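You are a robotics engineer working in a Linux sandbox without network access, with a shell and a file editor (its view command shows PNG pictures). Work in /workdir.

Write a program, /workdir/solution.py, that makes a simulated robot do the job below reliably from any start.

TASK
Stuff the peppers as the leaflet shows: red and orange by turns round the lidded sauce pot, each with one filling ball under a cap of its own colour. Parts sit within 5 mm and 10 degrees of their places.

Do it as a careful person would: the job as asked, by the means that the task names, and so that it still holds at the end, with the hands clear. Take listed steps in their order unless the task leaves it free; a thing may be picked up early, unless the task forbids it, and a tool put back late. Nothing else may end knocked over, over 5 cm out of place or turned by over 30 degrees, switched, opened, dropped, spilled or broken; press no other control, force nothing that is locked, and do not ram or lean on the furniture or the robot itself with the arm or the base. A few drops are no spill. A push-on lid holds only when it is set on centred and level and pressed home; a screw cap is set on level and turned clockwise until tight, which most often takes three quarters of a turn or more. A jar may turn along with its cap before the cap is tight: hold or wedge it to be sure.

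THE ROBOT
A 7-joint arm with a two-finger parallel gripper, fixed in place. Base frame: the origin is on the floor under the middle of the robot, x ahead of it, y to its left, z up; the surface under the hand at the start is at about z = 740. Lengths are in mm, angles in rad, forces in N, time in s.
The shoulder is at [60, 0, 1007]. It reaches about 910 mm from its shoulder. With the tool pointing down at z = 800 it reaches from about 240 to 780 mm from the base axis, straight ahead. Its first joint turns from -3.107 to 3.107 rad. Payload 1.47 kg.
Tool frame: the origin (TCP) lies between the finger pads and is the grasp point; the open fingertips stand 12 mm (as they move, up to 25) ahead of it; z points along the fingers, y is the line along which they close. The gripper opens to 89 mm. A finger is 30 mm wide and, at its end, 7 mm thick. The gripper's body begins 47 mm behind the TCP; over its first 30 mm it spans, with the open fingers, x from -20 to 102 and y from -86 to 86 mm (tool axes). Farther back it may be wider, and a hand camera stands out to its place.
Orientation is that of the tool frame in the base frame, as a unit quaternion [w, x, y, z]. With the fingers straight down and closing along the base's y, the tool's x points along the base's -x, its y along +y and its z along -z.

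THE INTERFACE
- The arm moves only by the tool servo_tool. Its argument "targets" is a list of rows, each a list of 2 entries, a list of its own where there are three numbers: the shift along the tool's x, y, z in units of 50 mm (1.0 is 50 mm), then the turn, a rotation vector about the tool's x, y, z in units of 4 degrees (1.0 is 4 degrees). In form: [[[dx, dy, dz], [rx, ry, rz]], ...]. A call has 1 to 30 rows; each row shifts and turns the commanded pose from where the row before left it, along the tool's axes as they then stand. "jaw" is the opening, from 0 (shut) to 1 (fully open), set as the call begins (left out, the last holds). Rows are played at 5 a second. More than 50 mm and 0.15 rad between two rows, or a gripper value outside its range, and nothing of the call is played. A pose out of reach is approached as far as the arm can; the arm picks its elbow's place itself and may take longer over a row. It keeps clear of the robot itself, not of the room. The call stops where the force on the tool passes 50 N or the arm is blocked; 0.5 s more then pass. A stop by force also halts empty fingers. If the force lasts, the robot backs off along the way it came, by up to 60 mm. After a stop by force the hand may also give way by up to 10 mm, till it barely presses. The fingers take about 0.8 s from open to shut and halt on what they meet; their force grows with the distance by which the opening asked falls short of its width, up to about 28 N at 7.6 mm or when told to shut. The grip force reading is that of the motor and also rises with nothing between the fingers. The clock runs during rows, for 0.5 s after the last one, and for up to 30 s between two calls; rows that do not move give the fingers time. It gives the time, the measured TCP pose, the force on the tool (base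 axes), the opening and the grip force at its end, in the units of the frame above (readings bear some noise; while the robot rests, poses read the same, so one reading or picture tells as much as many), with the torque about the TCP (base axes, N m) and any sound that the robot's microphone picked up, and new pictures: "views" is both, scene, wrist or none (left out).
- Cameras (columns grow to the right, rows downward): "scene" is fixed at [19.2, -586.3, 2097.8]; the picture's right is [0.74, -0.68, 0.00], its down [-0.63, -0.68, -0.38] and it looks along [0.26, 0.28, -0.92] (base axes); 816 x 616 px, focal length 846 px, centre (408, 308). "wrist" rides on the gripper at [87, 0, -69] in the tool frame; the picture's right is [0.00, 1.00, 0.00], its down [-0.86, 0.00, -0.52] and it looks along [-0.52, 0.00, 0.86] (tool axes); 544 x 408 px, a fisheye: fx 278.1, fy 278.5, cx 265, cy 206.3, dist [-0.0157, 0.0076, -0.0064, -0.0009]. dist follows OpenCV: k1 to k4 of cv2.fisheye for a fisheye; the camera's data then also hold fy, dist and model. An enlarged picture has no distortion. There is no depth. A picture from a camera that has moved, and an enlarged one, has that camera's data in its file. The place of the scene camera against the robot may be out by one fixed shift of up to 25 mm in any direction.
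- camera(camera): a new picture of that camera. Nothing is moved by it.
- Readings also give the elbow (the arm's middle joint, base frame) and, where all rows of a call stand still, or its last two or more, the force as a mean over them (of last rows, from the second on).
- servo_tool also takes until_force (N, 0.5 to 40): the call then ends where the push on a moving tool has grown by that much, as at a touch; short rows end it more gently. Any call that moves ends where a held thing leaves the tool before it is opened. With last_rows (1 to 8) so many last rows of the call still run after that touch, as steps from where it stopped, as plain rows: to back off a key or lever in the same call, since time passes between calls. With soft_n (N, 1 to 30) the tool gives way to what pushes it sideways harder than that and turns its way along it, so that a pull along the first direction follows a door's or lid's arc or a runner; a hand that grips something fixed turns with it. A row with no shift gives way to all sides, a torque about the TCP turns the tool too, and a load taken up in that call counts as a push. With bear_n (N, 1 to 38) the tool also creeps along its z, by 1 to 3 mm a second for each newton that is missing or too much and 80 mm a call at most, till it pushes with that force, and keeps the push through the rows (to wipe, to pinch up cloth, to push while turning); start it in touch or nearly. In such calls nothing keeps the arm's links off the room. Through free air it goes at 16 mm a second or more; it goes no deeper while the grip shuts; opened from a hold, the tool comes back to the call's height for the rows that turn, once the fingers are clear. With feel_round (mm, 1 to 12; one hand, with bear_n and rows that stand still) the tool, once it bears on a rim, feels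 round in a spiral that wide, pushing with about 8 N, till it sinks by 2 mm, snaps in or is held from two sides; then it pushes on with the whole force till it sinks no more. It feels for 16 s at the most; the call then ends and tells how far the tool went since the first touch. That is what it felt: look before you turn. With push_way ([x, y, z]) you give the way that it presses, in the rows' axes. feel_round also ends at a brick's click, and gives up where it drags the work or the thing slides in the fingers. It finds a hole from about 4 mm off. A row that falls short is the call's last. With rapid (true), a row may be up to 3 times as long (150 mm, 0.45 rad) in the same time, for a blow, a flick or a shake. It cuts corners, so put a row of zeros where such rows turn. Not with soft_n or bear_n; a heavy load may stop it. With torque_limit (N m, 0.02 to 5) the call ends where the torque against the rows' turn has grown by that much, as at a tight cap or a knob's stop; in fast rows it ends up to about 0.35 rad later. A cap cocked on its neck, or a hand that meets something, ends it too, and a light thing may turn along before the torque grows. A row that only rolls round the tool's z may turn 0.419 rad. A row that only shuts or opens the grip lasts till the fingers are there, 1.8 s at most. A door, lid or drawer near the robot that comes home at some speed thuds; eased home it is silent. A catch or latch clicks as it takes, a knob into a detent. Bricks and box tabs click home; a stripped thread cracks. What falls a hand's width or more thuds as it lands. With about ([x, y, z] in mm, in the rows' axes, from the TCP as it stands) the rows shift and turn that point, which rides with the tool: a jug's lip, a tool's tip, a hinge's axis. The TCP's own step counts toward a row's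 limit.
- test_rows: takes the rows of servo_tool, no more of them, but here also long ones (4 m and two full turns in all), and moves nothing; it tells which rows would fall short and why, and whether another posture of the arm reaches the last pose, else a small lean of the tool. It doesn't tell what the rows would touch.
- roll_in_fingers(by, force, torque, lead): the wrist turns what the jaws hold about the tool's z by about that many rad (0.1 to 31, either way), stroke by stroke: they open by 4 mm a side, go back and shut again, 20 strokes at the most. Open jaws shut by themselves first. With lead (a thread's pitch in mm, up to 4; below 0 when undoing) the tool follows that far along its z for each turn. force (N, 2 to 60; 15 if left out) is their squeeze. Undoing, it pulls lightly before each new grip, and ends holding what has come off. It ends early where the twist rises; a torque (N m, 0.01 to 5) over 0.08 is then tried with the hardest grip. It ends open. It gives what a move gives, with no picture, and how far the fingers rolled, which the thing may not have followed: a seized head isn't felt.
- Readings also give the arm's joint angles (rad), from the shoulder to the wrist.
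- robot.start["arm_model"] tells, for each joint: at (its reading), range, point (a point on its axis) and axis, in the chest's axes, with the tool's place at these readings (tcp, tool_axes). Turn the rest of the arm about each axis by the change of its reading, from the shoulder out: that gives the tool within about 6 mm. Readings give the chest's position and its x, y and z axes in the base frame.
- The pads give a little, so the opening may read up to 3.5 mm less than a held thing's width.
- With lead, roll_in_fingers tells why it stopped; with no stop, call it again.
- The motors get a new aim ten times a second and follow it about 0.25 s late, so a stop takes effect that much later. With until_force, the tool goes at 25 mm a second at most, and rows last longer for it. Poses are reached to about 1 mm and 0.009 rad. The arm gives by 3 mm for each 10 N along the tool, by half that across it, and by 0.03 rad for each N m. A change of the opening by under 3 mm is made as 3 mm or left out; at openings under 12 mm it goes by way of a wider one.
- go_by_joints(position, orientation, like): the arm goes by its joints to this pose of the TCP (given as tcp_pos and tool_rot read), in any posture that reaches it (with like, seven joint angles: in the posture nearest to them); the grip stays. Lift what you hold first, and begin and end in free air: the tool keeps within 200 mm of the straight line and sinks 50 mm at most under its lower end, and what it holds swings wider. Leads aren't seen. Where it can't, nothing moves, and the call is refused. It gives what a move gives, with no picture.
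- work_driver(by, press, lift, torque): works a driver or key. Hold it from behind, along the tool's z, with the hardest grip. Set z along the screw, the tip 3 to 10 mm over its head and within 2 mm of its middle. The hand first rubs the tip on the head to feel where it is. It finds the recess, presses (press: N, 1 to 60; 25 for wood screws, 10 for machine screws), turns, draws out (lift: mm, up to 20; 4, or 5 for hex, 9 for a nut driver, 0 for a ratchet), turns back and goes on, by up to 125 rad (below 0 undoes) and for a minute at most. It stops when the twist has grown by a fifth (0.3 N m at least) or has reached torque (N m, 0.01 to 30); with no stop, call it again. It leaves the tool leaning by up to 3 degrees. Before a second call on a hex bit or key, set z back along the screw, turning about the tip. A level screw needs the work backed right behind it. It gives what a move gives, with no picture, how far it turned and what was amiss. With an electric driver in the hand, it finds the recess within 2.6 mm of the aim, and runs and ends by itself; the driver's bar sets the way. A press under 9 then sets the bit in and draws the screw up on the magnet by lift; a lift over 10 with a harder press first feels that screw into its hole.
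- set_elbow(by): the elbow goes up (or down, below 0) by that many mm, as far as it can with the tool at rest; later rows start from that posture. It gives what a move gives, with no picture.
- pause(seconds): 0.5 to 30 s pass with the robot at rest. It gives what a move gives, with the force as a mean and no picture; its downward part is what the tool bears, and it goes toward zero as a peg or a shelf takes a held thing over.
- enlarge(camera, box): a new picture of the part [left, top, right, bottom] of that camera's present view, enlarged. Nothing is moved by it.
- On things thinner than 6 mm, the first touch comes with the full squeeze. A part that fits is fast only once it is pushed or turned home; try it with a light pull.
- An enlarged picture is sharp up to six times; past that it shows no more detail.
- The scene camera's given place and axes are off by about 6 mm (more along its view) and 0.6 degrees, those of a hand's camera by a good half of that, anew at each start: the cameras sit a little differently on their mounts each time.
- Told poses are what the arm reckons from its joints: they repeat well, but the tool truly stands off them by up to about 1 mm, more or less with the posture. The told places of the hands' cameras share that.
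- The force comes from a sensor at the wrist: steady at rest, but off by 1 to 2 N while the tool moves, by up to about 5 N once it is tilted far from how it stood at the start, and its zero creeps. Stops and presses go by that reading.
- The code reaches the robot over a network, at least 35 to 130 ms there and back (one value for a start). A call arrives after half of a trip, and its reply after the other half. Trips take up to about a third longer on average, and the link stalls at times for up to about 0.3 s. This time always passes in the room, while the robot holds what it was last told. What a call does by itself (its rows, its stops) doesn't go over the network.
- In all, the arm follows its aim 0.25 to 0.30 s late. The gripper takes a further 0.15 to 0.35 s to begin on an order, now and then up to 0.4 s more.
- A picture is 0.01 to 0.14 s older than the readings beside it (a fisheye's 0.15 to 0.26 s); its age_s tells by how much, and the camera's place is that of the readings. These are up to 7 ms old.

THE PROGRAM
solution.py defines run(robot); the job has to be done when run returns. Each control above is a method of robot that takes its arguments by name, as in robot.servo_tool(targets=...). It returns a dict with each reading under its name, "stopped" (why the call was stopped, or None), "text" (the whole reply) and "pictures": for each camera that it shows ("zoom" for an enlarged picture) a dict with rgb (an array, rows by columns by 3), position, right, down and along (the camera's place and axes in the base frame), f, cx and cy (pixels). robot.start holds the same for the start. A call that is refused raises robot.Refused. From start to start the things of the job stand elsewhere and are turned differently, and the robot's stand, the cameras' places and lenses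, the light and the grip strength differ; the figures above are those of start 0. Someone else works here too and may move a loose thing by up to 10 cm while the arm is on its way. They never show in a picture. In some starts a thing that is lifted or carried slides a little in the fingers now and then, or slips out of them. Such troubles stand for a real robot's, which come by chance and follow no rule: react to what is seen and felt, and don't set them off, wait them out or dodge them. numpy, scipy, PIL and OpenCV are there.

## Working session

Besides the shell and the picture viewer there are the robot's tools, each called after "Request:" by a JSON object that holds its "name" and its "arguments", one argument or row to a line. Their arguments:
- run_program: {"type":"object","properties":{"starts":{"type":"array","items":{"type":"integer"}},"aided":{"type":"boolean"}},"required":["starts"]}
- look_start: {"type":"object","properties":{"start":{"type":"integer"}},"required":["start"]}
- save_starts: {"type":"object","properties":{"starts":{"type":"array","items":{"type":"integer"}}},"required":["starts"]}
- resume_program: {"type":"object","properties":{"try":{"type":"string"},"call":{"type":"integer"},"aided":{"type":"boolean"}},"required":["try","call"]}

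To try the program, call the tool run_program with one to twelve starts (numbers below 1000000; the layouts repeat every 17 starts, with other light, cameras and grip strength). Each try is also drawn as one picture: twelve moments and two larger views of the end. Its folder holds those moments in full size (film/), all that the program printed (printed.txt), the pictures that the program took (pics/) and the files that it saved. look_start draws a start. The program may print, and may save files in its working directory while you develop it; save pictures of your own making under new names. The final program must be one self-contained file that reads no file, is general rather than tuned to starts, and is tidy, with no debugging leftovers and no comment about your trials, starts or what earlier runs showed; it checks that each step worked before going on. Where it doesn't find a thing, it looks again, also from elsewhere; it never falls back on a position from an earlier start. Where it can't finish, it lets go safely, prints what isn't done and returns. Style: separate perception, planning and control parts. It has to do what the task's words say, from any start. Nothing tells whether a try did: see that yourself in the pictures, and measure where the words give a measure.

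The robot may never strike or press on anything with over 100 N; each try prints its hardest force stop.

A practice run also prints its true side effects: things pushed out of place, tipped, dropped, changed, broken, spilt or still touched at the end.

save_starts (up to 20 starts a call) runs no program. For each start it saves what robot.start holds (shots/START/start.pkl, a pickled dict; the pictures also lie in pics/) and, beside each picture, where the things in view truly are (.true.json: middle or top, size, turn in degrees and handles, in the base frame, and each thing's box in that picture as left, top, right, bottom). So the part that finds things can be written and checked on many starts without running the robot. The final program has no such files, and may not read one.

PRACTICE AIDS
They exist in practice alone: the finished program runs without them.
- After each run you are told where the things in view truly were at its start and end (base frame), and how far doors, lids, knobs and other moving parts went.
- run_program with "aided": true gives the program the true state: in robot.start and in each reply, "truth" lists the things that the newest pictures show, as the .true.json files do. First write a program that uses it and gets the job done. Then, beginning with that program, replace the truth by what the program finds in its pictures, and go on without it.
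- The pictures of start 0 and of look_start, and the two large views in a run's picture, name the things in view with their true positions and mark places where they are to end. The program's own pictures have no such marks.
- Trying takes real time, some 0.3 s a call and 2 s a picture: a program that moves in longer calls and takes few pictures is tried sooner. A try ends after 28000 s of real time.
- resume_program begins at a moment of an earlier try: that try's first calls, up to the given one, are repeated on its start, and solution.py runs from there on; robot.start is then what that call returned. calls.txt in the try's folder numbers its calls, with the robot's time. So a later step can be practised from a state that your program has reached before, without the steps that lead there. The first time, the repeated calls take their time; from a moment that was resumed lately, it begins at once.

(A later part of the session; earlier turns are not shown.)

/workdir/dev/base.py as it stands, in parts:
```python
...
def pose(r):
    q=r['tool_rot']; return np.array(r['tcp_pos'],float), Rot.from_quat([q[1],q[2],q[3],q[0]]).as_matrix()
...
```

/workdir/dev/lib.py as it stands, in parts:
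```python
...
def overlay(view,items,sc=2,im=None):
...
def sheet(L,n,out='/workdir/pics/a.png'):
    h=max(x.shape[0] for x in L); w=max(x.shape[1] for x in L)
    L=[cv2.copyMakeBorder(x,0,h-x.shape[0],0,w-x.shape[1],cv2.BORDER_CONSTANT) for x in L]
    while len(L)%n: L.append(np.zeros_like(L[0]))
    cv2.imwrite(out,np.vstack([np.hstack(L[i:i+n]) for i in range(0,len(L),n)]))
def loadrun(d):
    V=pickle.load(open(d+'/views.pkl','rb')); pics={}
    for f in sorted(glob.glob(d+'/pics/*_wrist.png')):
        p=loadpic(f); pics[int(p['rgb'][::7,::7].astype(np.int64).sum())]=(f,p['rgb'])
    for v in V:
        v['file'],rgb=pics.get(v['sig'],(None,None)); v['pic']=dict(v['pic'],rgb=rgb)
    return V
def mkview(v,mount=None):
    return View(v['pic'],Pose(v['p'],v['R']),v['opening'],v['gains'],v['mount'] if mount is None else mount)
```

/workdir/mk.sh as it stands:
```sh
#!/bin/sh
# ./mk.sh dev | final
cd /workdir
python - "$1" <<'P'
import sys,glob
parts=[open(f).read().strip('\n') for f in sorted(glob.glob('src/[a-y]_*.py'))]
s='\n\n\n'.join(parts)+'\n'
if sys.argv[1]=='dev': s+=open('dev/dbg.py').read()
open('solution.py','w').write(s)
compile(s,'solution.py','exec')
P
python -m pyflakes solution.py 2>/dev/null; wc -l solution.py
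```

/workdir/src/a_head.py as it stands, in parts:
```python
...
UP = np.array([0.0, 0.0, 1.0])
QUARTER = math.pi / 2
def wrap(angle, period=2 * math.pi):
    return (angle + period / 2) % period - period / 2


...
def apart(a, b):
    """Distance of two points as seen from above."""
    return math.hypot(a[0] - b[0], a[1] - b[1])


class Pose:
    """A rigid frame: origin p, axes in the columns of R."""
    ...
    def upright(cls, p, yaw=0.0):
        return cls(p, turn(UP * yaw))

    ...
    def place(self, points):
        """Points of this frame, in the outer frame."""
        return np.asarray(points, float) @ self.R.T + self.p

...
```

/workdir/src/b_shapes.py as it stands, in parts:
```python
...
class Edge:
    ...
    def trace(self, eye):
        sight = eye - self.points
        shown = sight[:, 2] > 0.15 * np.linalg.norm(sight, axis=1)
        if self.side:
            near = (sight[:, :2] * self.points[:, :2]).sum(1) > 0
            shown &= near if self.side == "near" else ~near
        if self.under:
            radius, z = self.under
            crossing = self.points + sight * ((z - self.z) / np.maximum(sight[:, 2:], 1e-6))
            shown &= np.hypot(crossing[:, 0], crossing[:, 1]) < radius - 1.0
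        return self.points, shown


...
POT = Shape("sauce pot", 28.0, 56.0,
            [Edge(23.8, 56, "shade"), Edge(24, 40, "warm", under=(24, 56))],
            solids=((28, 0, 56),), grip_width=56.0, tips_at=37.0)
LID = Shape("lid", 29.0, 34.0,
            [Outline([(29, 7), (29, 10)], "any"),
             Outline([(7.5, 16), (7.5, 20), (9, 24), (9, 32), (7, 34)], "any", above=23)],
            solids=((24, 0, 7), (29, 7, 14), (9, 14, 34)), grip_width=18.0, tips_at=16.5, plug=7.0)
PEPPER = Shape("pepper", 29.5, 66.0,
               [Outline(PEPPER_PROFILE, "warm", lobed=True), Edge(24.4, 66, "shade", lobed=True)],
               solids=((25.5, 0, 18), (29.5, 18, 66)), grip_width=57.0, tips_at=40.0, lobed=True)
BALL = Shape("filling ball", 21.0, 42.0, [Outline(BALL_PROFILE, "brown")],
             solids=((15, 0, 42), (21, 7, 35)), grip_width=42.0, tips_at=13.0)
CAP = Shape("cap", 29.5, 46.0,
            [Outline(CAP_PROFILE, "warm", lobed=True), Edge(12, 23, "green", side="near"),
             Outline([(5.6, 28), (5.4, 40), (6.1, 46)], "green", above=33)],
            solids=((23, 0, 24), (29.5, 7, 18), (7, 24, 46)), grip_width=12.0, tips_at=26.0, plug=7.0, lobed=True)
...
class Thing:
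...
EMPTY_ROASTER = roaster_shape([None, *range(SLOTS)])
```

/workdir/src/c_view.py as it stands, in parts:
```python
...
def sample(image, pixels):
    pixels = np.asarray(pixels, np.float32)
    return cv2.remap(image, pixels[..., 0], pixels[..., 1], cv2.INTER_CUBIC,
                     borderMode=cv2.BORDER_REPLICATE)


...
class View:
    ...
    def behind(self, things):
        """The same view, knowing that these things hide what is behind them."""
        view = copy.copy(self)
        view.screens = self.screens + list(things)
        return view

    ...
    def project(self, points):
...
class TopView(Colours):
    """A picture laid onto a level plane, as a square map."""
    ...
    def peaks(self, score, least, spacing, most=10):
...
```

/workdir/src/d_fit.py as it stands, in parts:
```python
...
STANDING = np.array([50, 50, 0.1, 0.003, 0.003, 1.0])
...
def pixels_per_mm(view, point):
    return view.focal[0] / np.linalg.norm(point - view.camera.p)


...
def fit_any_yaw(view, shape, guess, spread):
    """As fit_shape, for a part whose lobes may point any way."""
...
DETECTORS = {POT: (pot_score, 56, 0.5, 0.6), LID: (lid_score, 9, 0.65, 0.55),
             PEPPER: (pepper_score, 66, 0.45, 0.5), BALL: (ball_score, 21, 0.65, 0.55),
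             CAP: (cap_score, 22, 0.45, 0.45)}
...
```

View /workdir/pics/a.png

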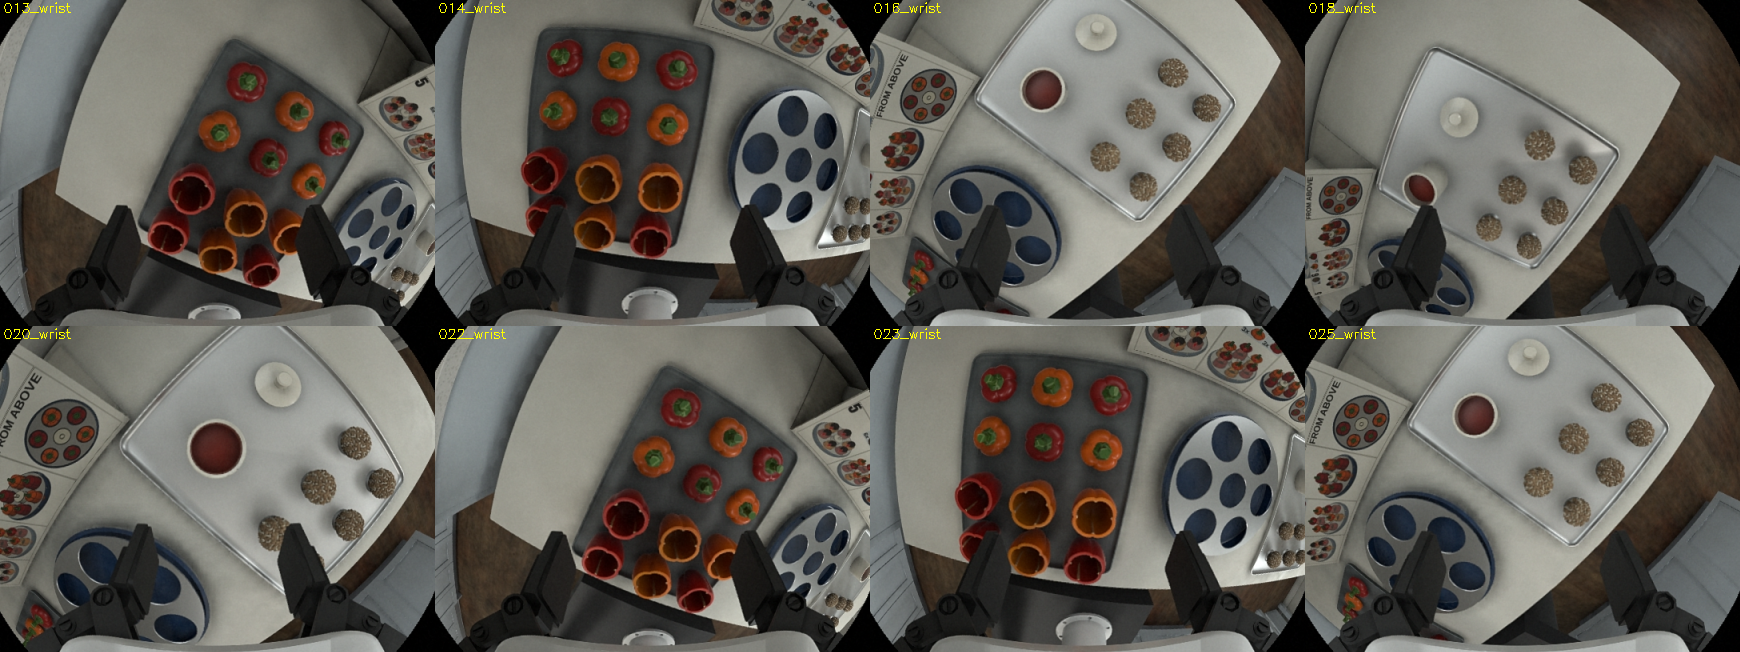

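```bash
cd /workdir; cat >> dev/lib.py <<'E'
def probe(v,sh,c,span=130,floor=744,least=0.25):
    scorer,h,ls,lsup=DETECTORS[sh]; top=TopView(v,c,span+35,floor+h); S=scorer(top); items=[]
    for pk in top.peaks(S,least,1.4*sh.radius):
        sc=S[np.unravel_index(np.linalg.norm(top.points-pk,axis=-1).argmin(),S.shape)]
        f=fit_any_yaw(v,sh,Pose(pk-UP*h),STANDING); items.append((sh,f.pose)); print('  ',sh.name,f.pose.p.round(),f'{sc:.2f}/{f.support:.2f}/{f.shown}')
    return items
def crop(v,items,pt,mm=60,size=420):
    c=v.project(pt); r=max(20,mm*pixels_per_mm(v,pt)); sc=size/2/r
    im=overlay(v,items,sc); im=cv2.copyMakeBorder(im,size,size,size,size,cv2.BORDER_CONSTANT)
    x,y=np.clip(((c+.5)*sc).astype(int)+size//2,0,[im.shape[1]-size,im.shape[0]-size]); return im[y:y+size,x:x+size]
E
cat > /tmp/t6.py <<'E'
exec(open('/workdir/dev/lib.py').read())
V=loadrun('runs/009_start0'); ims=[]
v=mkview(V[10]); c=np.array([511,-416,744.]); ims.append(crop(v,probe(v,POT,c),c+UP*50,45,600))
for k in (6,7):
    v=mkview(V[k]); c=np.array([320,130,744.]); ims.append(crop(v,probe(v,PEPPER,c,200),c+UP*50,160,600))
sheet(ims,3)
E
python /tmp/t6.py
```

```text
   sauce pot [ 512. -416.  744.] 1.00/0.50/144
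   sauce pot [ 628. -330.  744.] 0.36/0.28/104
   sauce pot [ 654. -280.  744.] 0.35/0.29/102
   pepper [362. 136. 744.] 0.97/0.85/144
   pepper [282. 131. 744.] 0.94/0.85/144
   pepper [357. 217. 744.] 0.90/0.88/144
   pepper [277. 212. 744.] 0.74/0.78/144
   pepper [368.  54. 744.] 0.70/0.85/93
   pepper [288.  49. 744.] 0.60/0.94/144
   pepper [327. 175. 744.] 0.46/0.21/144
   pepper [484. 130. 744.] 0.38/0.21/144
   pepper [331.  93. 744.] 0.38/0.22/144
   pepper [410. 117. 744.] 0.37/0.24/144
   pepper [362. 135. 744.] 0.99/0.78/144
   pepper [367.  53. 744.] 0.99/0.81/144
   pepper [356. 216. 744.] 0.98/0.93/144
   pepper [282. 130. 744.] 0.92/0.82/144
   pepper [287.  48. 744.] 0.77/0.88/144
   pepper [324.  84. 744.] 0.43/0.20/144
   pepper [481.  98. 744.] 0.43/0.19/144
   pepper [318. 165. 744.] 0.42/0.22/112
   pepper [477. 167. 744.] 0.42/0.22/144
   pepper [277. 211. 744.] 0.38/0.98/66
```

View /workdir/pics/a.png

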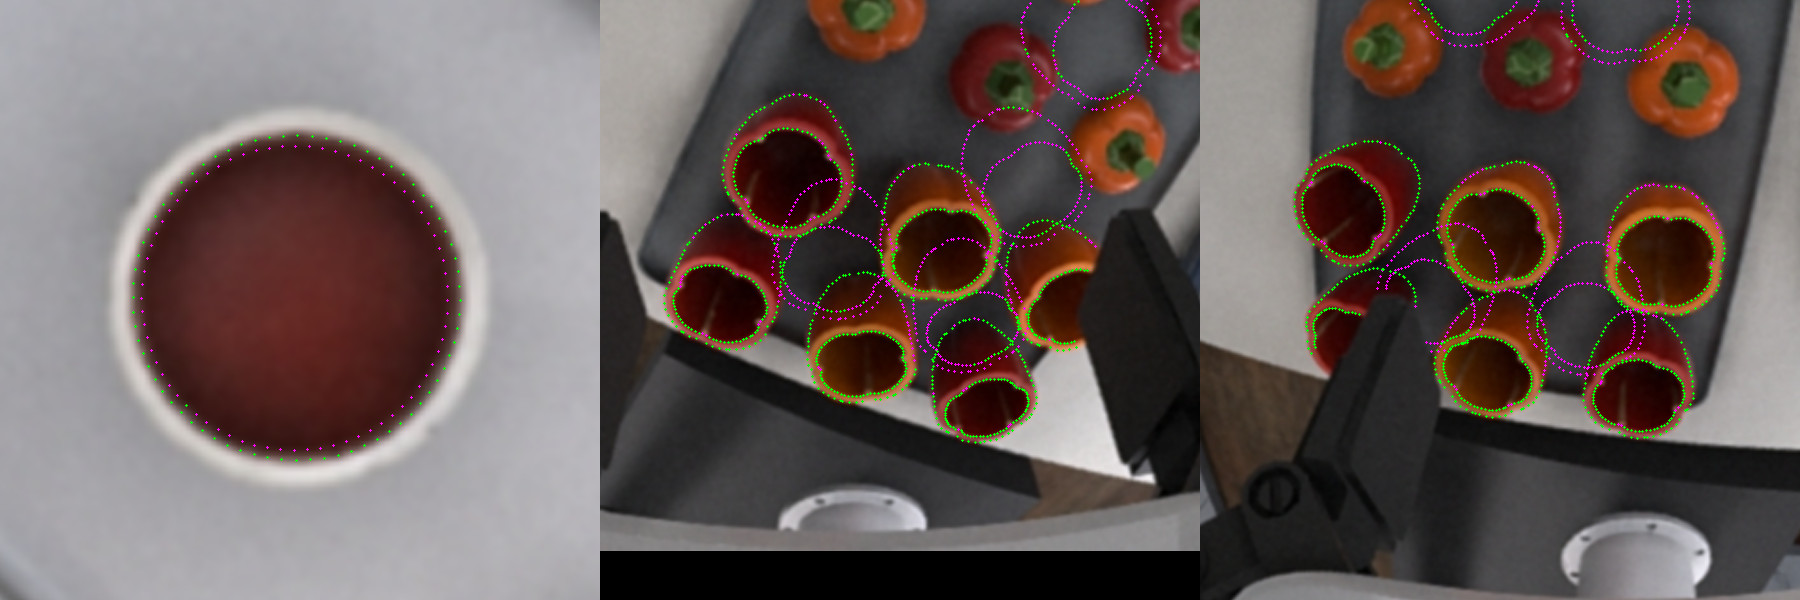

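```bash
cd /workdir; sed -i 's/< radius - 1.0$/< radius - 4.0/' src/b_shapes.py; python /tmp/t6.py | head -1; ./mk.sh dev
```

```text
   sauce pot [ 512. -416.  744.] 1.00/1.00/72
1418 solution.py
```

Request:
{"name": "run_program", "arguments": {
  "starts": [0],
  "aided": true
}}

```text
start 0: the program ran to its end; ended at 453 s after 163 calls; force stops 0; side effects: filling is still touched; picture: runs/010_start0/film.png
truly, at the start (base frame, mm): pepper roaster middle [440.0, -166.0, 758.0], turned -90.0 degrees; red hollow pepper middle [275.0, 213.0, 777.0], turned -86.0 degrees; red pepper cap middle [440.0, 141.0, 767.0], turned -86.0 degrees; filling ball middle [315.0, -407.0, 765.0], turned -86.0 degrees; orange hollow pepper middle [281.0, 131.0, 777.0], turned -49.0 degrees; orange pepper cap middle [435.0, 223.0, 767.0], turned -33.0 degrees; filling ball middle [321.0, -485.0, 765.0], turned -25.0 degrees; red hollow pepper middle [286.0, 49.0, 777.0], turned -12.0 degrees; red pepper cap middle [515.0, 228.0, 767.0], turned 20.0 degrees; filling ball middle [326.0, -563.0, 765.0], turned 36.0 degrees; orange hollow pepper middle [360.0, 136.0, 777.0], turned 25.0 degrees; orange pepper cap middle [445.0, 59.0, 767.0], turned 73.0 degrees; filling ball middle [390.0, -402.0, 765.0], turned 97.0 degrees; red hollow pepper middle [355.0, 218.0, 777.0], turned 62.0 degrees; red pepper cap middle [525.0, 64.0, 767.0], turned 126.0 degrees; filling ball middle [395.0, -479.0, 765.0], turned 158.0 degrees
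truly, at the end (base frame, mm): pepper roaster middle [440.0, -166.0, 758.0], turned -90.0 degrees; red hollow pepper middle [370.0, -124.0, 778.0], turned 171.0 degrees; red pepper cap middle [440.0, 141.0, 767.0], turned -86.0 degrees; filling ball middle [315.0, -407.0, 765.0], turned -86.0 degrees; orange hollow pepper middle [370.0, -208.0, 778.0], turned -89.0 degrees; orange pepper cap middle [435.0, 223.0, 767.0], turned -33.0 degrees; filling ball middle [321.0, -485.0, 765.0], turned -25.0 degrees; red hollow pepper middle [437.0, -248.0, 778.0], turned -86.0 degrees; red pepper cap middle [515.0, 228.0, 767.0], turned 20.0 degrees; filling ball middle [326.0, -563.0, 765.0], turned 36.0 degrees; orange hollow pepper middle [441.0, -84.0, 778.0], turned 2.0 degrees; orange pepper cap middle [445.0, 59.0, 767.0], turned 73.0 degrees; filling ball middle [435.0, -246.0, 838.0], turned 107.0 degrees; red hollow pepper middle [511.0, -126.0, 778.0], turned 88.0 degrees; red pepper cap middle [525.0, 64.0, 767.0], turned 126.0 degrees; filling ball middle [395.0, -479.0, 765.0], turned 158.0 degrees
filling ball in place 1: it doesn't go into its seat; trying again
filling ball in place 1: it doesn't go into its seat; trying again
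filling ball in place 1: it doesn't go into its seat; trying again
filling ball in place 1: it doesn't go into its seat; trying again
filling ball in place 1: it doesn't go into its seat; trying again
Stopped: it failed too often. Not done: filling ball in place 1; filling ball in place 2; filling ball in place 3; filling ball in place 4; filling ball in place 5; filling ball in place 6; red cap in place 1; orange cap in place 2; red cap in place 3; orange cap in place 4; red cap in place 5; orange cap in place 6.
real 297 cpu 45 views 105
```

```bash
cd /workdir; cat > dev/step.sh <<'E'
#!/bin/sh
# step.sh run 'step regex' [lines]
grep -A${3:-40} -m1 "STEP $2" /workdir/runs/$1/log.txt | awk 'NR>1 && /^STEP/{exit} {print}' | grep -v '^  view' | sed 's#travel/move/play#go#; s#/play##; s#/fit_shape##; s#  *# #g' | cut -c1-200
E
chmod +x dev/step.sh; dev/step.sh 010_start0 sauce 60; dev/step.sh 010_start0 lid 60; dev/step.sh 010_start0 'red pepper in place 1' 60; dev/step.sh 010_start0 'filling' 42
```

```text
STEP sauce pot in the middle
 t=49 go [ 470.1 -376.8 914.5] tilt 20 j7 -0.1 open 70.0 g 0.1 F [-0.2, 0.0, 0.2] 
 t=52 go [ 512.4 -416. 841.1] tilt 0 j7 -0.1 open 70.0 g 0.0 F [-0.2, -0.2, -0.1] 
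 fit_on_floor sauce pot [ 511.6 -415.3 744. ] yaw -22 tilt 0.1 sup 1.00/100 tool [-0.6 0.1 97.1] 
 fit_on_floor sauce pot [ 508.4 -412.4 740. ] yaw -9 tilt 0.0 sup 0.53/100 tool [ -4.9 0.1 101.1] 
 t=55 pick_up/feel [ 511.6 -416. 803.8] tilt 0 j7 -0.1 open 70.0 g 0.0 F [0.0, 0.0, 0.1] 
 t=57 pick_up/set_jaws [ 511.3 -416.3 804. ] tilt 0 j7 -0.1 open 55.5 g 23.2 F [-1.0, -1.0, 0.6] 
 pick_up sauce pot [ 512.2 -415.6 744. ] yaw -35 tilt 0.1 sup 0.94/99 tool [ 0.1 -1.1 59.9] 
 pick_up sauce pot [ 512.7 -416.2 744.9] yaw -35 tilt 0.2 sup 0.94/100 tool [ 0.8 -1.1 59.2] 
 t=62 go [ 407.9 -153. 940.3] tilt 0 j7 0.0 open 55.5 g 23.2 F [-0.2, 0.1, -1.6] 
 check/fit_held sauce pot [ 409.5 -152.9 881.2] yaw -15 tilt 0.1 sup 0.99/100 tool [ 1.1 -0.9 59.1] 
 check_seat roaster [ 440.7 -166.2 740. ] yaw -90 tilt 0.0 sup 1.00/283 tool [ 34. -1.1 200.5] | err [ 0.6 -0.2 0.5] yaw -0 tilt 0
 t=65 go [ 440.2 -167.4 846. ] tilt 0 j7 -0.0 open 55.5 g 23.3 F [-0.1, 0.0, -1.5] 
 check/fit_held sauce pot [ 442. -166.8 786.9] yaw -15 tilt 0.4 sup 0.99/100 tool [ 1.1 -1. 59.1] 
 check_seat roaster [ 440.9 -166.4 740. ] yaw -90 tilt 0.0 sup 0.95/213 tool [ -0.3 -0.7 106. ] | err [ 0.9 -0.4 0.5] yaw -0 tilt 0
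 t=69 set_down/feel [ 440.4 -167.4 805. ] tilt 0 j7 -0.0 open 55.5 g 23.9 F [-0.5, -0.1, 0.6] stopped in row 15: the force on the tool changed by as much as was asked; the commanded pose now lies on t
 t=72 set_down/set_jaws [ 440.6 -167. 803.8] tilt 0 j7 -0.0 open 67.2 g 0.0 F [-0.1, -0.1, 0.2] 
 t=74 go [ 406.9 -153.6 939.6] tilt 0 j7 0.0 open 67.2 g 0.1 F [0.0, -0.1, 0.3] 
 check_placed sauce pot [ 440.6 -166.2 745. ] yaw -90 tilt 0.0 sup 1.00/90 tool [ 35.5 -2.2 194.7] 
STEP lid in the middle
 t=77 go [ 484.9 -482.6 914.9] tilt 20 j7 -0.2 open 32.5 g 0.1 F [-0.5, -0.2, 0.3] 
 t=80 go [ 519.2 -523.2 824.4] tilt 4 j7 -0.1 open 32.5 g 0.1 F [0.1, -0.2, 0.2] 
 fit_on_floor lid [ 519.6 -524.8 744. ] yaw 11 tilt 0.0 sup 0.92/121 tool [-4.1 0.7 80.3] 
 fit_on_floor lid [ 517.8 -523.1 740. ] yaw -19 tilt 0.0 sup 0.69/121 tool [-6.8 0.8 84.1] 
 t=83 pick_up/feel [ 518.1 -524. 785. ] tilt 4 j7 -0.1 open 32.5 g 0.0 F [-0.3, -0.2, 0.1] 
 t=85 pick_up/set_jaws [ 518. -524.1 785.2] tilt 4 j7 -0.1 open 17.5 g 21.7 F [-0.2, -0.1, 0.2] 
 pick_up lid [ 520. -524.9 744. ] yaw 18 tilt 0.0 sup 0.81/84 tool [-0.9 -1.1 41.3] 
 pick_up lid [ 519. -523.9 743.6] yaw 19 tilt 3.4 sup 0.90/84 tool [-2.3 -0.9 41.6] 
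 t=90 go [ 404.7 -152.8 921.2] tilt 4 j7 0.0 open 17.5 g 21.4 F [-0.1, -0.2, -0.3] 
 check/fit_held lid [ 405.5 -152.4 879.8] yaw 46 tilt 3.9 sup 0.80/81 tool [-2.1 -0.7 41.4] 
 check_seat sauce pot [ 440.4 -166.5 745. ] yaw -90 tilt 0.1 sup 1.00/91 tool [ 26.9 -1.2 178.3] 
 t=93 go [ 438.6 -167.4 851.6] tilt 4 j7 -0.0 open 17.5 g 21.5 F [-0.1, -0.3, -0.1] 
 check/fit_held lid [ 440.4 -167.4 810.6] yaw 46 tilt 3.5 sup 0.85/84 tool [-1.5 -0.6 41. ] 
 check_seat sauce pot [ 440.4 -166.5 745. ] yaw -90 tilt 0.1 sup 0.00/8 tool [ -6.9 -1.4 106.4] 
 t=95 set_down/feel [ 438.5 -166.8 836.4] tilt 4 j7 -0.0 open 17.5 g 21.8 F [-0.1, -0.2, 0.5] stopped in row 7: the force on the tool changed by as much as was asked; the commanded pose now lies on th
 t=97 set_down/set_jaws [ 438.5 -166.8 836.4] tilt 4 j7 -0.0 open 28.5 g 0.1 F [-0.2, -0.1, 0.3] 
 t=98 go [ 405.5 -153.2 921.3] tilt 4 j7 0.0 open 28.5 g 0.0 F [-0.3, -0.4, 0.1] 
 check_placed lid [ 440.3 -167.5 794. ] yaw -90 tilt 0.1 sup 0.89/138 tool [ 29.1 -0.7 129.5] 
STEP red pepper in place 1
 t=102 go [246.3 11.4 913.9] tilt 20 j7 -0.8 open 70.8 g 0.0 F [-0.1, -0.1, -0.2] 
 t=105 go [286.1 49.4 851.3] tilt 0 j7 -0.5 open 70.8 g 0.0 F [-0.1, -0.2, 0.1] 
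 fit_on_floor pepper [287.2 49.4 744. ] yaw -11 tilt 0.0 sup 0.79/144 tool [ 1. 1.3 107.3] | err [ 1.1 0.4 -0. ] yaw 1 tilt 0
 fit_on_floor pepper [284.5 47.4 740. ] yaw -13 tilt 0.0 sup 0.48/144 tool [ -2.3 1. 111.3] | err [-1.5 -1.6 -4. ] yaw -1 tilt 0
 t=108 pick_up/feel [288.4 49.3 806. ] tilt 0 j7 -0.5 open 70.8 g 0.0 F [-0.3, -0.3, 0.1] 
 t=111 pick_up/set_jaws [288.5 49.5 806.9] tilt 0 j7 -0.5 open 54.8 g 25.4 F [-0.5, -0.2, 3.4] 
 pick_up pepper [288.8 47.4 744. ] yaw -14 tilt 0.1 sup 0.62/132 tool [-1.3 1.8 62.9] | err [ 2.8 -0.6 -0. ] yaw -2 tilt 0
 pick_up pepper [284.8 44.6 741.2] yaw -14 tilt 1.0 sup 0.69/132 tool [-6.2 1.2 65.7] | err [-0.8 -2.9 -2.8] yaw -2 tilt 0
 t=116 go [ 413.6 -227.4 941.6] tilt 0 j7 0.1 open 54.5 g 24.9 F [0.1, -0.2, -0.3] 
 check/fit_held pepper [ 410. -224.1 876.3] yaw -91 tilt 0.5 sup 0.77/130 tool [-4.8 -0.5 65.3] | err [-2. 1.6 -2.7] yaw -3 tilt 0
 check_seat roaster [ 440.7 -166.8 740. ] yaw -90 tilt 0.0 sup 1.00/222 tool [-11.1 -64.7 201.9] | err [ 0.7 -0.8 0.5] yaw -0 tilt 0
 t=118 go [ 440.9 -247.6 849.1] tilt 1 j7 -0.0 open 54.5 g 25.2 F [0.0, -0.1, -0.6] 
 check/fit_held pepper [ 436.4 -244.8 784.2] yaw -91 tilt 1.0 sup 0.86/128 tool [-4.4 -0.7 65. ] | err [-1. 1. -1.9] yaw -3 tilt 1
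 check_seat roaster [ 440.9 -167.1 740. ] yaw -90 tilt 0.1 sup 0.93/151 tool [-42.8 -68.5 108.9] | err [ 0.9 -1.1 0.5] yaw -0 tilt 0
 t=120 set_down/move [ 441.2 -248.3 848.9] tilt 1 j7 -0.0 open 54.5 g 25.0 F [-0.2, -0.1, -0.7] 
 t=123 set_down/feel [ 442. -249.3 808.1] tilt 1 j7 -0.1 open 54.5 g 25.2 F [0.3, -0.3, 0.3] stopped in row 14: the force on the tool changed by as much as was asked; the commanded pose now lies on th
 t=125 set_down/set_jaws [ 442. -249.3 808.1] tilt 1 j7 -0.1 open 67.5 g 0.1 F [0.0, 0.0, 0.1] 
 t=127 go [ 411.8 -228.7 942.4] tilt 1 j7 0.1 open 67.5 g 0.0 F [0.3, -0.2, -0.2] 
 check_placed pepper [ 439.3 -247.6 745. ] yaw -89 tilt 0.0 sup 0.78/144 tool [ 36. -1.7 197. ] | err [ 0.4 0.4 -0. ] yaw -3 tilt 0
STEP filling ball in place 1
 t=327 go [ 354.7 -357.3 914.3] tilt 20 j7 0.7 open 56.0 g 0.1 F [-0.5, 0.0, 0.2] 
 t=330 go [ 390.4 -401.6 828.9] tilt 0 j7 0.6 open 56.0 g 0.0 F [0.0, 0.0, 0.0] 
 fit_on_floor filling ball [ 390.2 -401.4 744. ] yaw -10 tilt 0.0 sup 0.67/72 tool [-0.3 0.4 84.9] | err [0.2 0.6 0. ] yaw -17 tilt 0
 fit_on_floor filling ball [ 387.7 -400.5 740. ] yaw -14 tilt 0.0 sup 0.43/72 tool [-2.6 1.8 88.9] | err [-2.3 1.5 -4. ] yaw -21 tilt 0
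 t=334 pick_up/feel [ 390.3 -401.8 780.6] tilt 0 j7 0.6 open 56.0 g 0.0 F [-0.1, -0.1, -0.1] 
 t=336 pick_up/set_jaws [ 390.3 -401.8 780.2] tilt 0 j7 0.6 open 40.5 g 17.4 F [-0.2, -0.2, -0.4] 
 pick_up filling ball [ 391.6 -401.4 744. ] yaw -21 tilt 0.0 sup 0.63/67 tool [ 0.4 -1.4 36.2] | err [ 1.6 -0.4 1. ] yaw -28 tilt 1
 pick_up filling ball [ 392.7 -402.5 744.6] yaw -21 tilt 3.1 sup 0.67/67 tool [ 2. -1.5 35.6] | err [ 1.9 -0.7 1.6] yaw -28 tilt 1
 t=340 go [ 406.8 -232.2 917.6] tilt 0 j7 0.5 open 40.5 g 17.5 F [0.0, -0.1, -0.5] 
 check/fit_held filling ball [ 410.5 -232.6 882.6] yaw 1 tilt 3.8 sup 0.64/67 tool [ 3.7 -1.4 34.9] | err [ 2.2 -1. 1.6] yaw -29 tilt 1
 check_seat pepper [ 438.8 -247.4 745. ] yaw -88 tilt 0.1 sup 0.83/144 tool [ 36.8 -1.8 172.3] | err [-0.1 0.6 -0. ] yaw -2 tilt 0
 t=342 go [ 437.6 -247.6 855.7] tilt 1 j7 0.5 open 40.5 g 17.7 F [-0.1, -0.2, -0.2] 
 check/fit_held filling ball [ 444.4 -249.9 822.4] yaw 3 tilt 9.7 sup 0.64/67 tool [ 7.5 -1.3 33.2] | err [ 4.3 -1.2 3.1] yaw -28 tilt 1
 check_seat pepper [ 439.1 -247.9 745. ] yaw -88 tilt 0.1 sup 0.69/86 tool [ 2.9 -1.2 110.7] | err [ 0.1 0.1 -0. ] yaw -2 tilt 0
 t=345 set_down/feel [ 438.1 -248.3 836.2] tilt 7 j7 0.5 open 40.5 g 17.7 F [0.1, -0.4, 0.9] stopped in row 8: the force on the tool changed by as much as was asked; the commanded pose now lies on the
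 t=346 set_down/move [ 436.5 -248.2 853.7] tilt 7 j7 0.5 open 40.5 g 17.5 F [0.2, -0.3, -0.4] 
 t=349 go [ 437.5 -247.8 854.6] tilt 7 j7 0.5 open 40.5 g 17.4 F [0.1, -0.3, -0.6] 
 check/fit_held filling ball [ 441.5 -248.1 820.6] yaw 3 tilt 7.3 sup 0.62/64 tool [ 8. -1.9 33.2] | err [ 4.2 -0.8 2.5] yaw -28 tilt 7
 check_seat pepper [ 438.3 -247.9 745. ] yaw -88 tilt 0.1 sup 0.69/93 tool [ 14.7 -1.4 108.6] | err [ 0.3 0.1 -0. ] yaw -2 tilt 0
 t=350 set_down/move [ 437.6 -249.4 854.8] tilt 12 j7 0.4 open 40.5 g 17.3 F [0.2, 0.0, -0.8] 
 t=352 set_down/feel [ 439.4 -249.7 837.4] tilt 11 j7 0.5 open 40.5 g 17.3 F [0.2, 0.0, 0.5] stopped in row 7: the force on the tool changed by as much as was asked; the commanded pose now lies on the
 t=354 set_down/move [ 438.4 -250.4 854.5] tilt 11 j7 0.4 open 40.5 g 17.2 F [0.1, -0.3, -0.7] 
 t=357 go [ 437.8 -249. 854.6] tilt 11 j7 0.4 open 40.5 g 17.7 F [0.1, 0.1, -0.5] 
 check/fit_held filling ball [ 440.8 -248.7 820.2] yaw 3 tilt 8.0 sup 0.73/64 tool [ 9.3 -1.9 33.3] | err [ 3.2 -0.4 2. ] yaw -27 tilt 12
 check_seat pepper [ 438.5 -247.7 745. ] yaw -87 tilt 0.1 sup 0.71/96 tool [ 21.6 -2.1 107.5] | err [ 0.5 0.3 -0. ] yaw -1 tilt 0
 t=358 set_down/move [ 440.1 -250. 855.1] tilt 16 j7 0.4 open 40.5 g 17.0 F [0.4, -0.2, -0.5] 
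 t=360 set_down/feel [ 439.5 -249.8 838.5] tilt 17 j7 0.4 open 40.5 g 18.1 F [0.3, -0.1, -0.4] stopped in row 6: the force on the tool changed by as much as was asked; the commanded pose now lies on t
 t=362 set_down/move [ 439.4 -250. 855. ] tilt 17 j7 0.4 open 40.5 g 17.4 F [0.3, -0.4, -0.7] 
!! Setback it doesn't go into its seat
 t=364 go [ 408.3 -233.8 915.5] tilt 16 j7 0.4 open 40.5 g 17.3 F [0.2, -0.3, -0.7] 
 check/fit_held filling ball [ 404.4 -230.4 880.5] yaw 3 tilt 3.8 sup 0.70/67 tool [ 5. -1.3 35. ] | err [ 1.6 -0.1 1.5] yaw -26 tilt 16
 check_seat pepper [ 438.1 -247.7 745. ] yaw -87 tilt 0.1 sup 0.77/144 tool [ 79.3 -2.3 154.5] | err [ 0.1 0.3 -0. ] yaw -1 tilt 0
 t=366 go [ 440. -249.3 855.5] tilt 9 j7 0.4 open 40.5 g 17.7 F [0.3, 0.0, -0.5] 
```

```bash
cd /workdir; cat >> dev/lib.py <<'E'
SH={s.name:s for s in (POT,LID,PEPPER,BALL,CAP)}
def showfit(V,k,j=0,mm=55,size=480):
    v=mkview(V[k]); n,p,R,sup,by,scr=V[k]['fits'][j]; v=v.behind([Thing(SH[a],'',Pose(b,c)) for a,b,c in scr])
    sh=SH.get(n,EMPTY_ROASTER); im=crop(v,[(sh,Pose(p,R))],Pose(p,R).place(UP*sh.height/2),mm if n in SH else 140,size).copy()
    cv2.putText(im,f'{k}.{j} {by} {sup:.2f}',(3,14),0,0.5,(0,255,255),1); return im
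def fitsby(V,name,by): return [(k,j) for k,v in enumerate(V) for j,f in enumerate(v['fits']) if f[0]==name and f[4]==by]
E
cat > /tmp/t7.py <<'E'
exec(open('/workdir/dev/lib.py').read())
V=loadrun('runs/010_start0')
A=fitsby(V,'pepper','pick_up')[::2]; B=fitsby(V,'pepper','check')
sheet([showfit(V,*a) for a in A[:4]]+[showfit(V,*b) for b in B[0:8:2]]+[showfit(V,*a) for a in fitsby(V,'filling ball','pick_up')[:1]+fitsby(V,'filling ball','check')[:2]+fitsby(V,'lid','pick_up')[:1]],4)
E
python /tmp/t7.py; grep -E "STEP|pick_up/fit_shape pepper|fit_held pepper|check_placed/fit_shape pepper" runs/010_start0/log.txt | sed 's#  *# #g' | cut -c1-170 | sed -n 9,46p
```

```text
STEP orange pepper in place 2
 pick_up/fit_shape pepper [368.8 54.6 744. ] yaw 13 tilt 0.1 sup 0.63/133 tool [ 1.8 1.4 62.1] 
 pick_up/fit_shape pepper [368.9 53.6 742.9] yaw 10 tilt 1.2 sup 0.76/131 tool [ 0.8 1.7 63.2] 
 check/fit_held pepper [ 478.3 -192.4 878.4] yaw -94 tilt 1.7 sup 0.72/135 tool [ 1.3 0.4 63. ] 
 check/fit_held pepper [ 510.6 -206.7 784.8] yaw -94 tilt 1.0 sup 0.75/134 tool [ 1.2 0. 63.4] 
 check_placed/fit_shape pepper [ 510.6 -207.2 744.9] yaw -92 tilt 0.1 sup 0.79/144 tool [ 37.7 -0.1 195.9] 
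STEP red pepper in place 3
 pick_up/fit_shape pepper [357.2 218.2 744. ] yaw -28 tilt 0.1 sup 0.61/136 tool [-0.2 0.6 62.7] | err [ 2.1 0.2 -0. ] yaw 1 tilt 0
 pick_up/fit_shape pepper [357. 217.3 743.1] yaw -29 tilt 0.8 sup 0.71/138 tool [-1. 1.2 63.6] | err [ 1.6 -0.5 -0.9] yaw -0 tilt 0
 check/fit_held pepper [ 501.5 -161.5 876.5] yaw -2 tilt 0.6 sup 0.67/139 tool [-0.8 1.1 63.9] | err [ 0.2 -0.7 -1.5] yaw -1 tilt 0
 check/fit_held pepper [ 512.6 -126.3 784.9] yaw -2 tilt 1.5 sup 0.77/138 tool [-1.1 2.2 64. ] | err [ 0.8 -0.4 -1.1] yaw -1 tilt 0
 check_placed/fit_shape pepper [ 511.9 -126.9 744.8] yaw -91 tilt 0.1 sup 0.86/144 tool [ 34.9 1.4 197.7] | err [ 1. -0.9 -0.2] yaw 1 tilt 0
STEP orange pepper in place 4
 pick_up/fit_shape pepper [362.4 136.9 744. ] yaw 23 tilt 0.1 sup 0.65/131 tool [-0.5 -0.6 63.1] | err [ 1.3 -0.1 -0. ] yaw -2 tilt 0
 pick_up/fit_shape pepper [361.7 136.4 743. ] yaw 24 tilt 0.9 sup 0.73/132 tool [-1. -0. 64.1] | err [ 0.5 -0.1 -1. ] yaw -1 tilt 0
 check/fit_held pepper [411.4 -64. 877.9] yaw 2 tilt 0.7 sup 0.70/132 tool [-1.6 -0.7 64.4] | err [ 0.4 0.4 -1.1] yaw 0 tilt 0
 check/fit_held pepper [439.4 -83.6 784.4] yaw 2 tilt 1.1 sup 0.69/131 tool [-1.6 -0.2 64.4] | err [ 0.8 -0. -1.6] yaw -0 tilt 1
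 check_placed/fit_shape pepper [441.1 -82.9 744.9] yaw -89 tilt 0.1 sup 0.86/144 tool [ 34.6 -1.5 197.6] | err [ 0.2 1.2 -0.1] yaw -1 tilt 0
STEP red pepper in place 5
 pick_up/fit_shape pepper [278.4 212.7 744. ] yaw 13 tilt 0.1 sup 0.66/132 tool [-0.2 1.9 62.1] | err [ 1.4 0.7 -0. ] yaw 10 tilt 0
 pick_up/fit_shape pepper [278.1 212.4 742.8] yaw 9 tilt 0.9 sup 0.74/132 tool [-0.6 1.6 63.3] | err [ 1.2 -0.1 -1.2] yaw 6 tilt 0
 check/fit_held pepper [ 340. -106.7 878.7] yaw -96 tilt 0.7 sup 0.79/128 tool [-0.2 0.1 63.2] | err [ 0.6 -0.6 -1.3] yaw 5 tilt 0
 check/fit_held pepper [ 368.6 -122.9 784.4] yaw -96 tilt 0.5 sup 0.81/132 tool [-0.9 -0.5 63.4] | err [ 0.3 -0. -1.6] yaw 4 tilt 0
 check_placed/fit_shape pepper [ 370.7 -123.5 745.1] yaw -93 tilt 0.1 sup 0.70/144 tool [ 34. 0.1 197.1] | err [0.7 0.5 0.1] yaw 6 tilt 0
STEP orange pepper in place 6
 pick_up/fit_shape pepper [282.3 130.6 744. ] yaw 41 tilt 0.1 sup 0.59/130 tool [-0.6 0.4 62.3] | err [ 1.2 -0.4 -0. ] yaw 0 tilt 0
 pick_up/fit_shape pepper [281.9 130.3 742.8] yaw 41 tilt 0.7 sup 0.70/130 tool [-1. 0.5 63.5] | err [ 0.5 -0.7 -1.2] yaw 0 tilt 0
 check/fit_held pepper [ 336.7 -189.3 878.5] yaw -1 tilt 0.5 sup 0.67/130 tool [-2. -0.5 64.5] | err [-0.5 -0.1 -1.5] yaw -0 tilt 0
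 check/fit_held pepper [ 367.7 -206.6 784.4] yaw -0 tilt 0.5 sup 0.65/129 tool [-2.1 -0.5 64.6] | err [-0.4 -0.3 -2.6] yaw -0 tilt 1
 check_placed/fit_shape pepper [ 369.9 -207.7 745.1] yaw -90 tilt 0.1 sup 0.78/144 tool [ 34.1 -1.3 197.9] | err [-0. 0.3 0.1] yaw -1 tilt 0
STEP filling ball in place 1
```

View /workdir/pics/a.png

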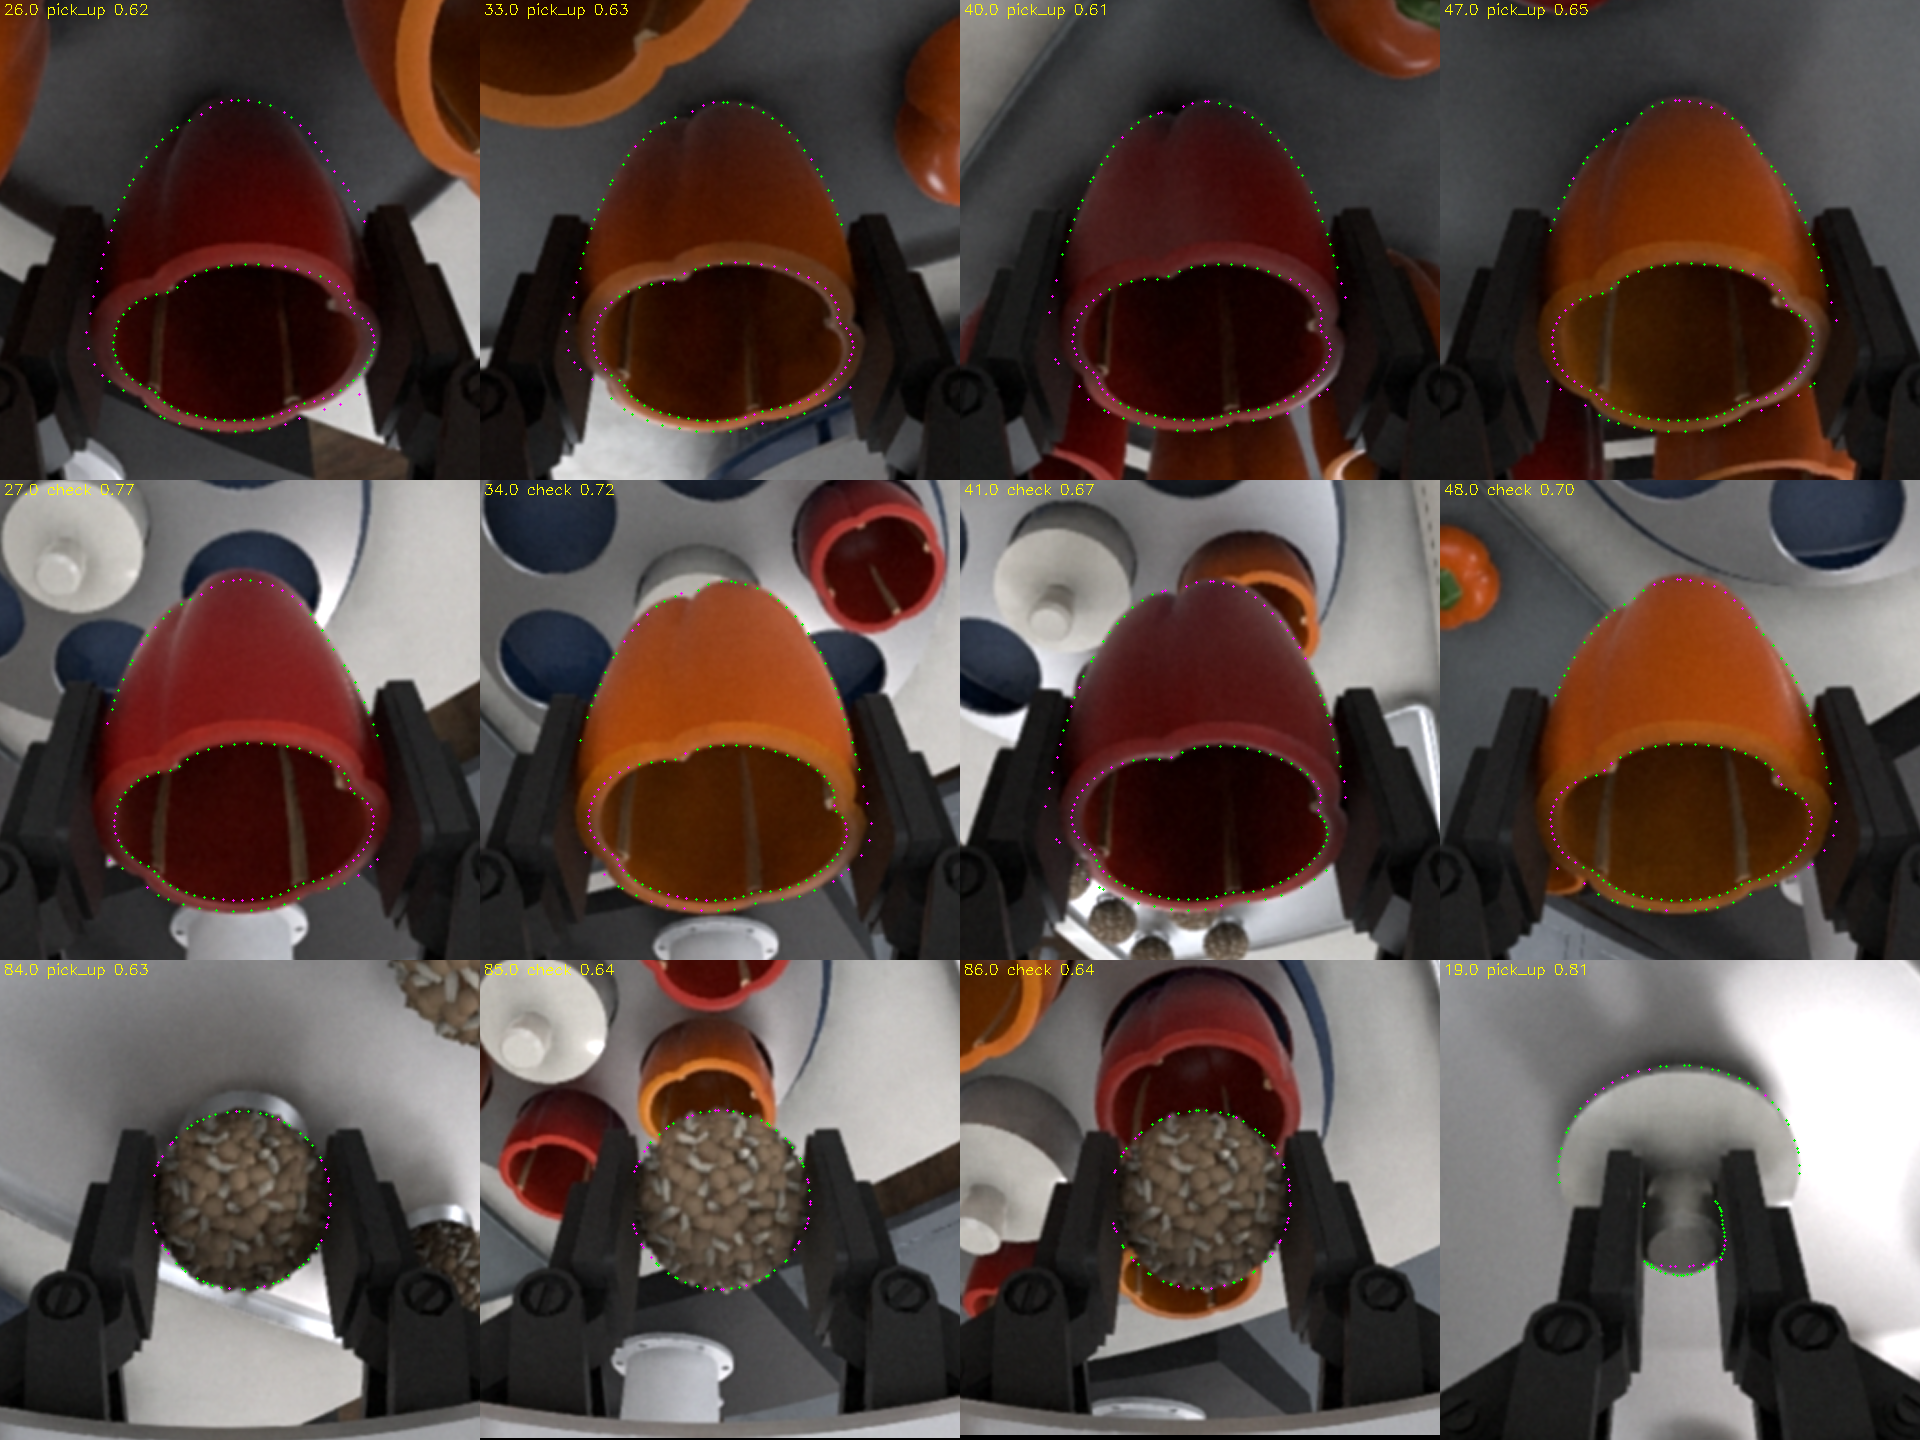

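```bash
cd /workdir; grep -E "fit_on_floor/fit_shape pepper.*744" runs/010_start0/log.txt | sed 's#  *# #g' | cut -c1-170; cat > /tmp/t8.py <<'E'
exec(open('/workdir/dev/lib.py').read())
V=loadrun('runs/010_start0'); ims=[]
for k,j in fitsby(V,'pepper','fit_on_floor')[::2]+fitsby(V,'pepper','check_placed'):
    n,p,R,sup,by,scr=V[k]['fits'][j]; P=Pose(p,R)
    kk=k-1 if by=='fit_on_floor' else k
    v=mkview(V[kk]); T=[t for t in V[kk]['truth'] if 'hollow' in t['name'] and apart(t['centre'],p)<10]
    F=Pose.upright(p,np.radians(T[0]['yaw'])) if T else P
    s=np.linspace(-36,36,300); pts=F.place(np.stack(np.broadcast_arrays(s[None,:],-s[:,None],66.),-1))
    im=np.clip(sample(v.rgb,v.project(pts))*1.4,0,255).astype(np.uint8)[:,:,::-1].copy()
    cv2.line(im,(150,0),(150,300),(0,255,0),1); cv2.line(im,(0,150),(300,150),(0,255,0),1)
    cv2.putText(im,f'{kk} {bool(T)} {np.degrees(wrap(P.yaw-F.yaw,QUARTER)):.0f}',(3,14),0,0.5,(0,255,255),1); ims.append(im)
sheet(ims,6)
E
python /tmp/t8.py
```

```text
 fit_on_floor/fit_shape pepper [287.2 49.4 744. ] yaw -11 tilt 0.0 sup 0.79/144 tool [ 1. 1.3 107.3] | err [ 1.1 0.4 -0. ] yaw 1 tilt 0
 fit_on_floor/fit_shape pepper [366.8 53.9 744. ] yaw 8 tilt 0.0 sup 0.77/144 tool [ 0.6 0.1 107.6] 
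 fit_on_floor/fit_shape pepper [356.6 217.6 744. ] yaw -30 tilt 0.0 sup 0.78/144 tool [ 0.8 -1.1 107.6] | err [ 1.6 -0.4 -0. ] yaw -2 tilt 0
 fit_on_floor/fit_shape pepper [362. 135.9 744. ] yaw 24 tilt 0.0 sup 0.69/144 tool [ 0.8 -1. 107.8] | err [ 2. -0.1 0. ] yaw -1 tilt 0
 fit_on_floor/fit_shape pepper [276.7 212.8 744. ] yaw 2 tilt 0.1 sup 0.74/144 tool [ -0.2 -0.1 107.4] | err [ 1.7 -0.2 0. ] yaw -2 tilt 0
 fit_on_floor/fit_shape pepper [282. 130.8 744. ] yaw 41 tilt 0.0 sup 0.72/144 tool [ -0.8 0.6 107.5] | err [ 1. -0.2 -0. ] yaw 0 tilt 0
```

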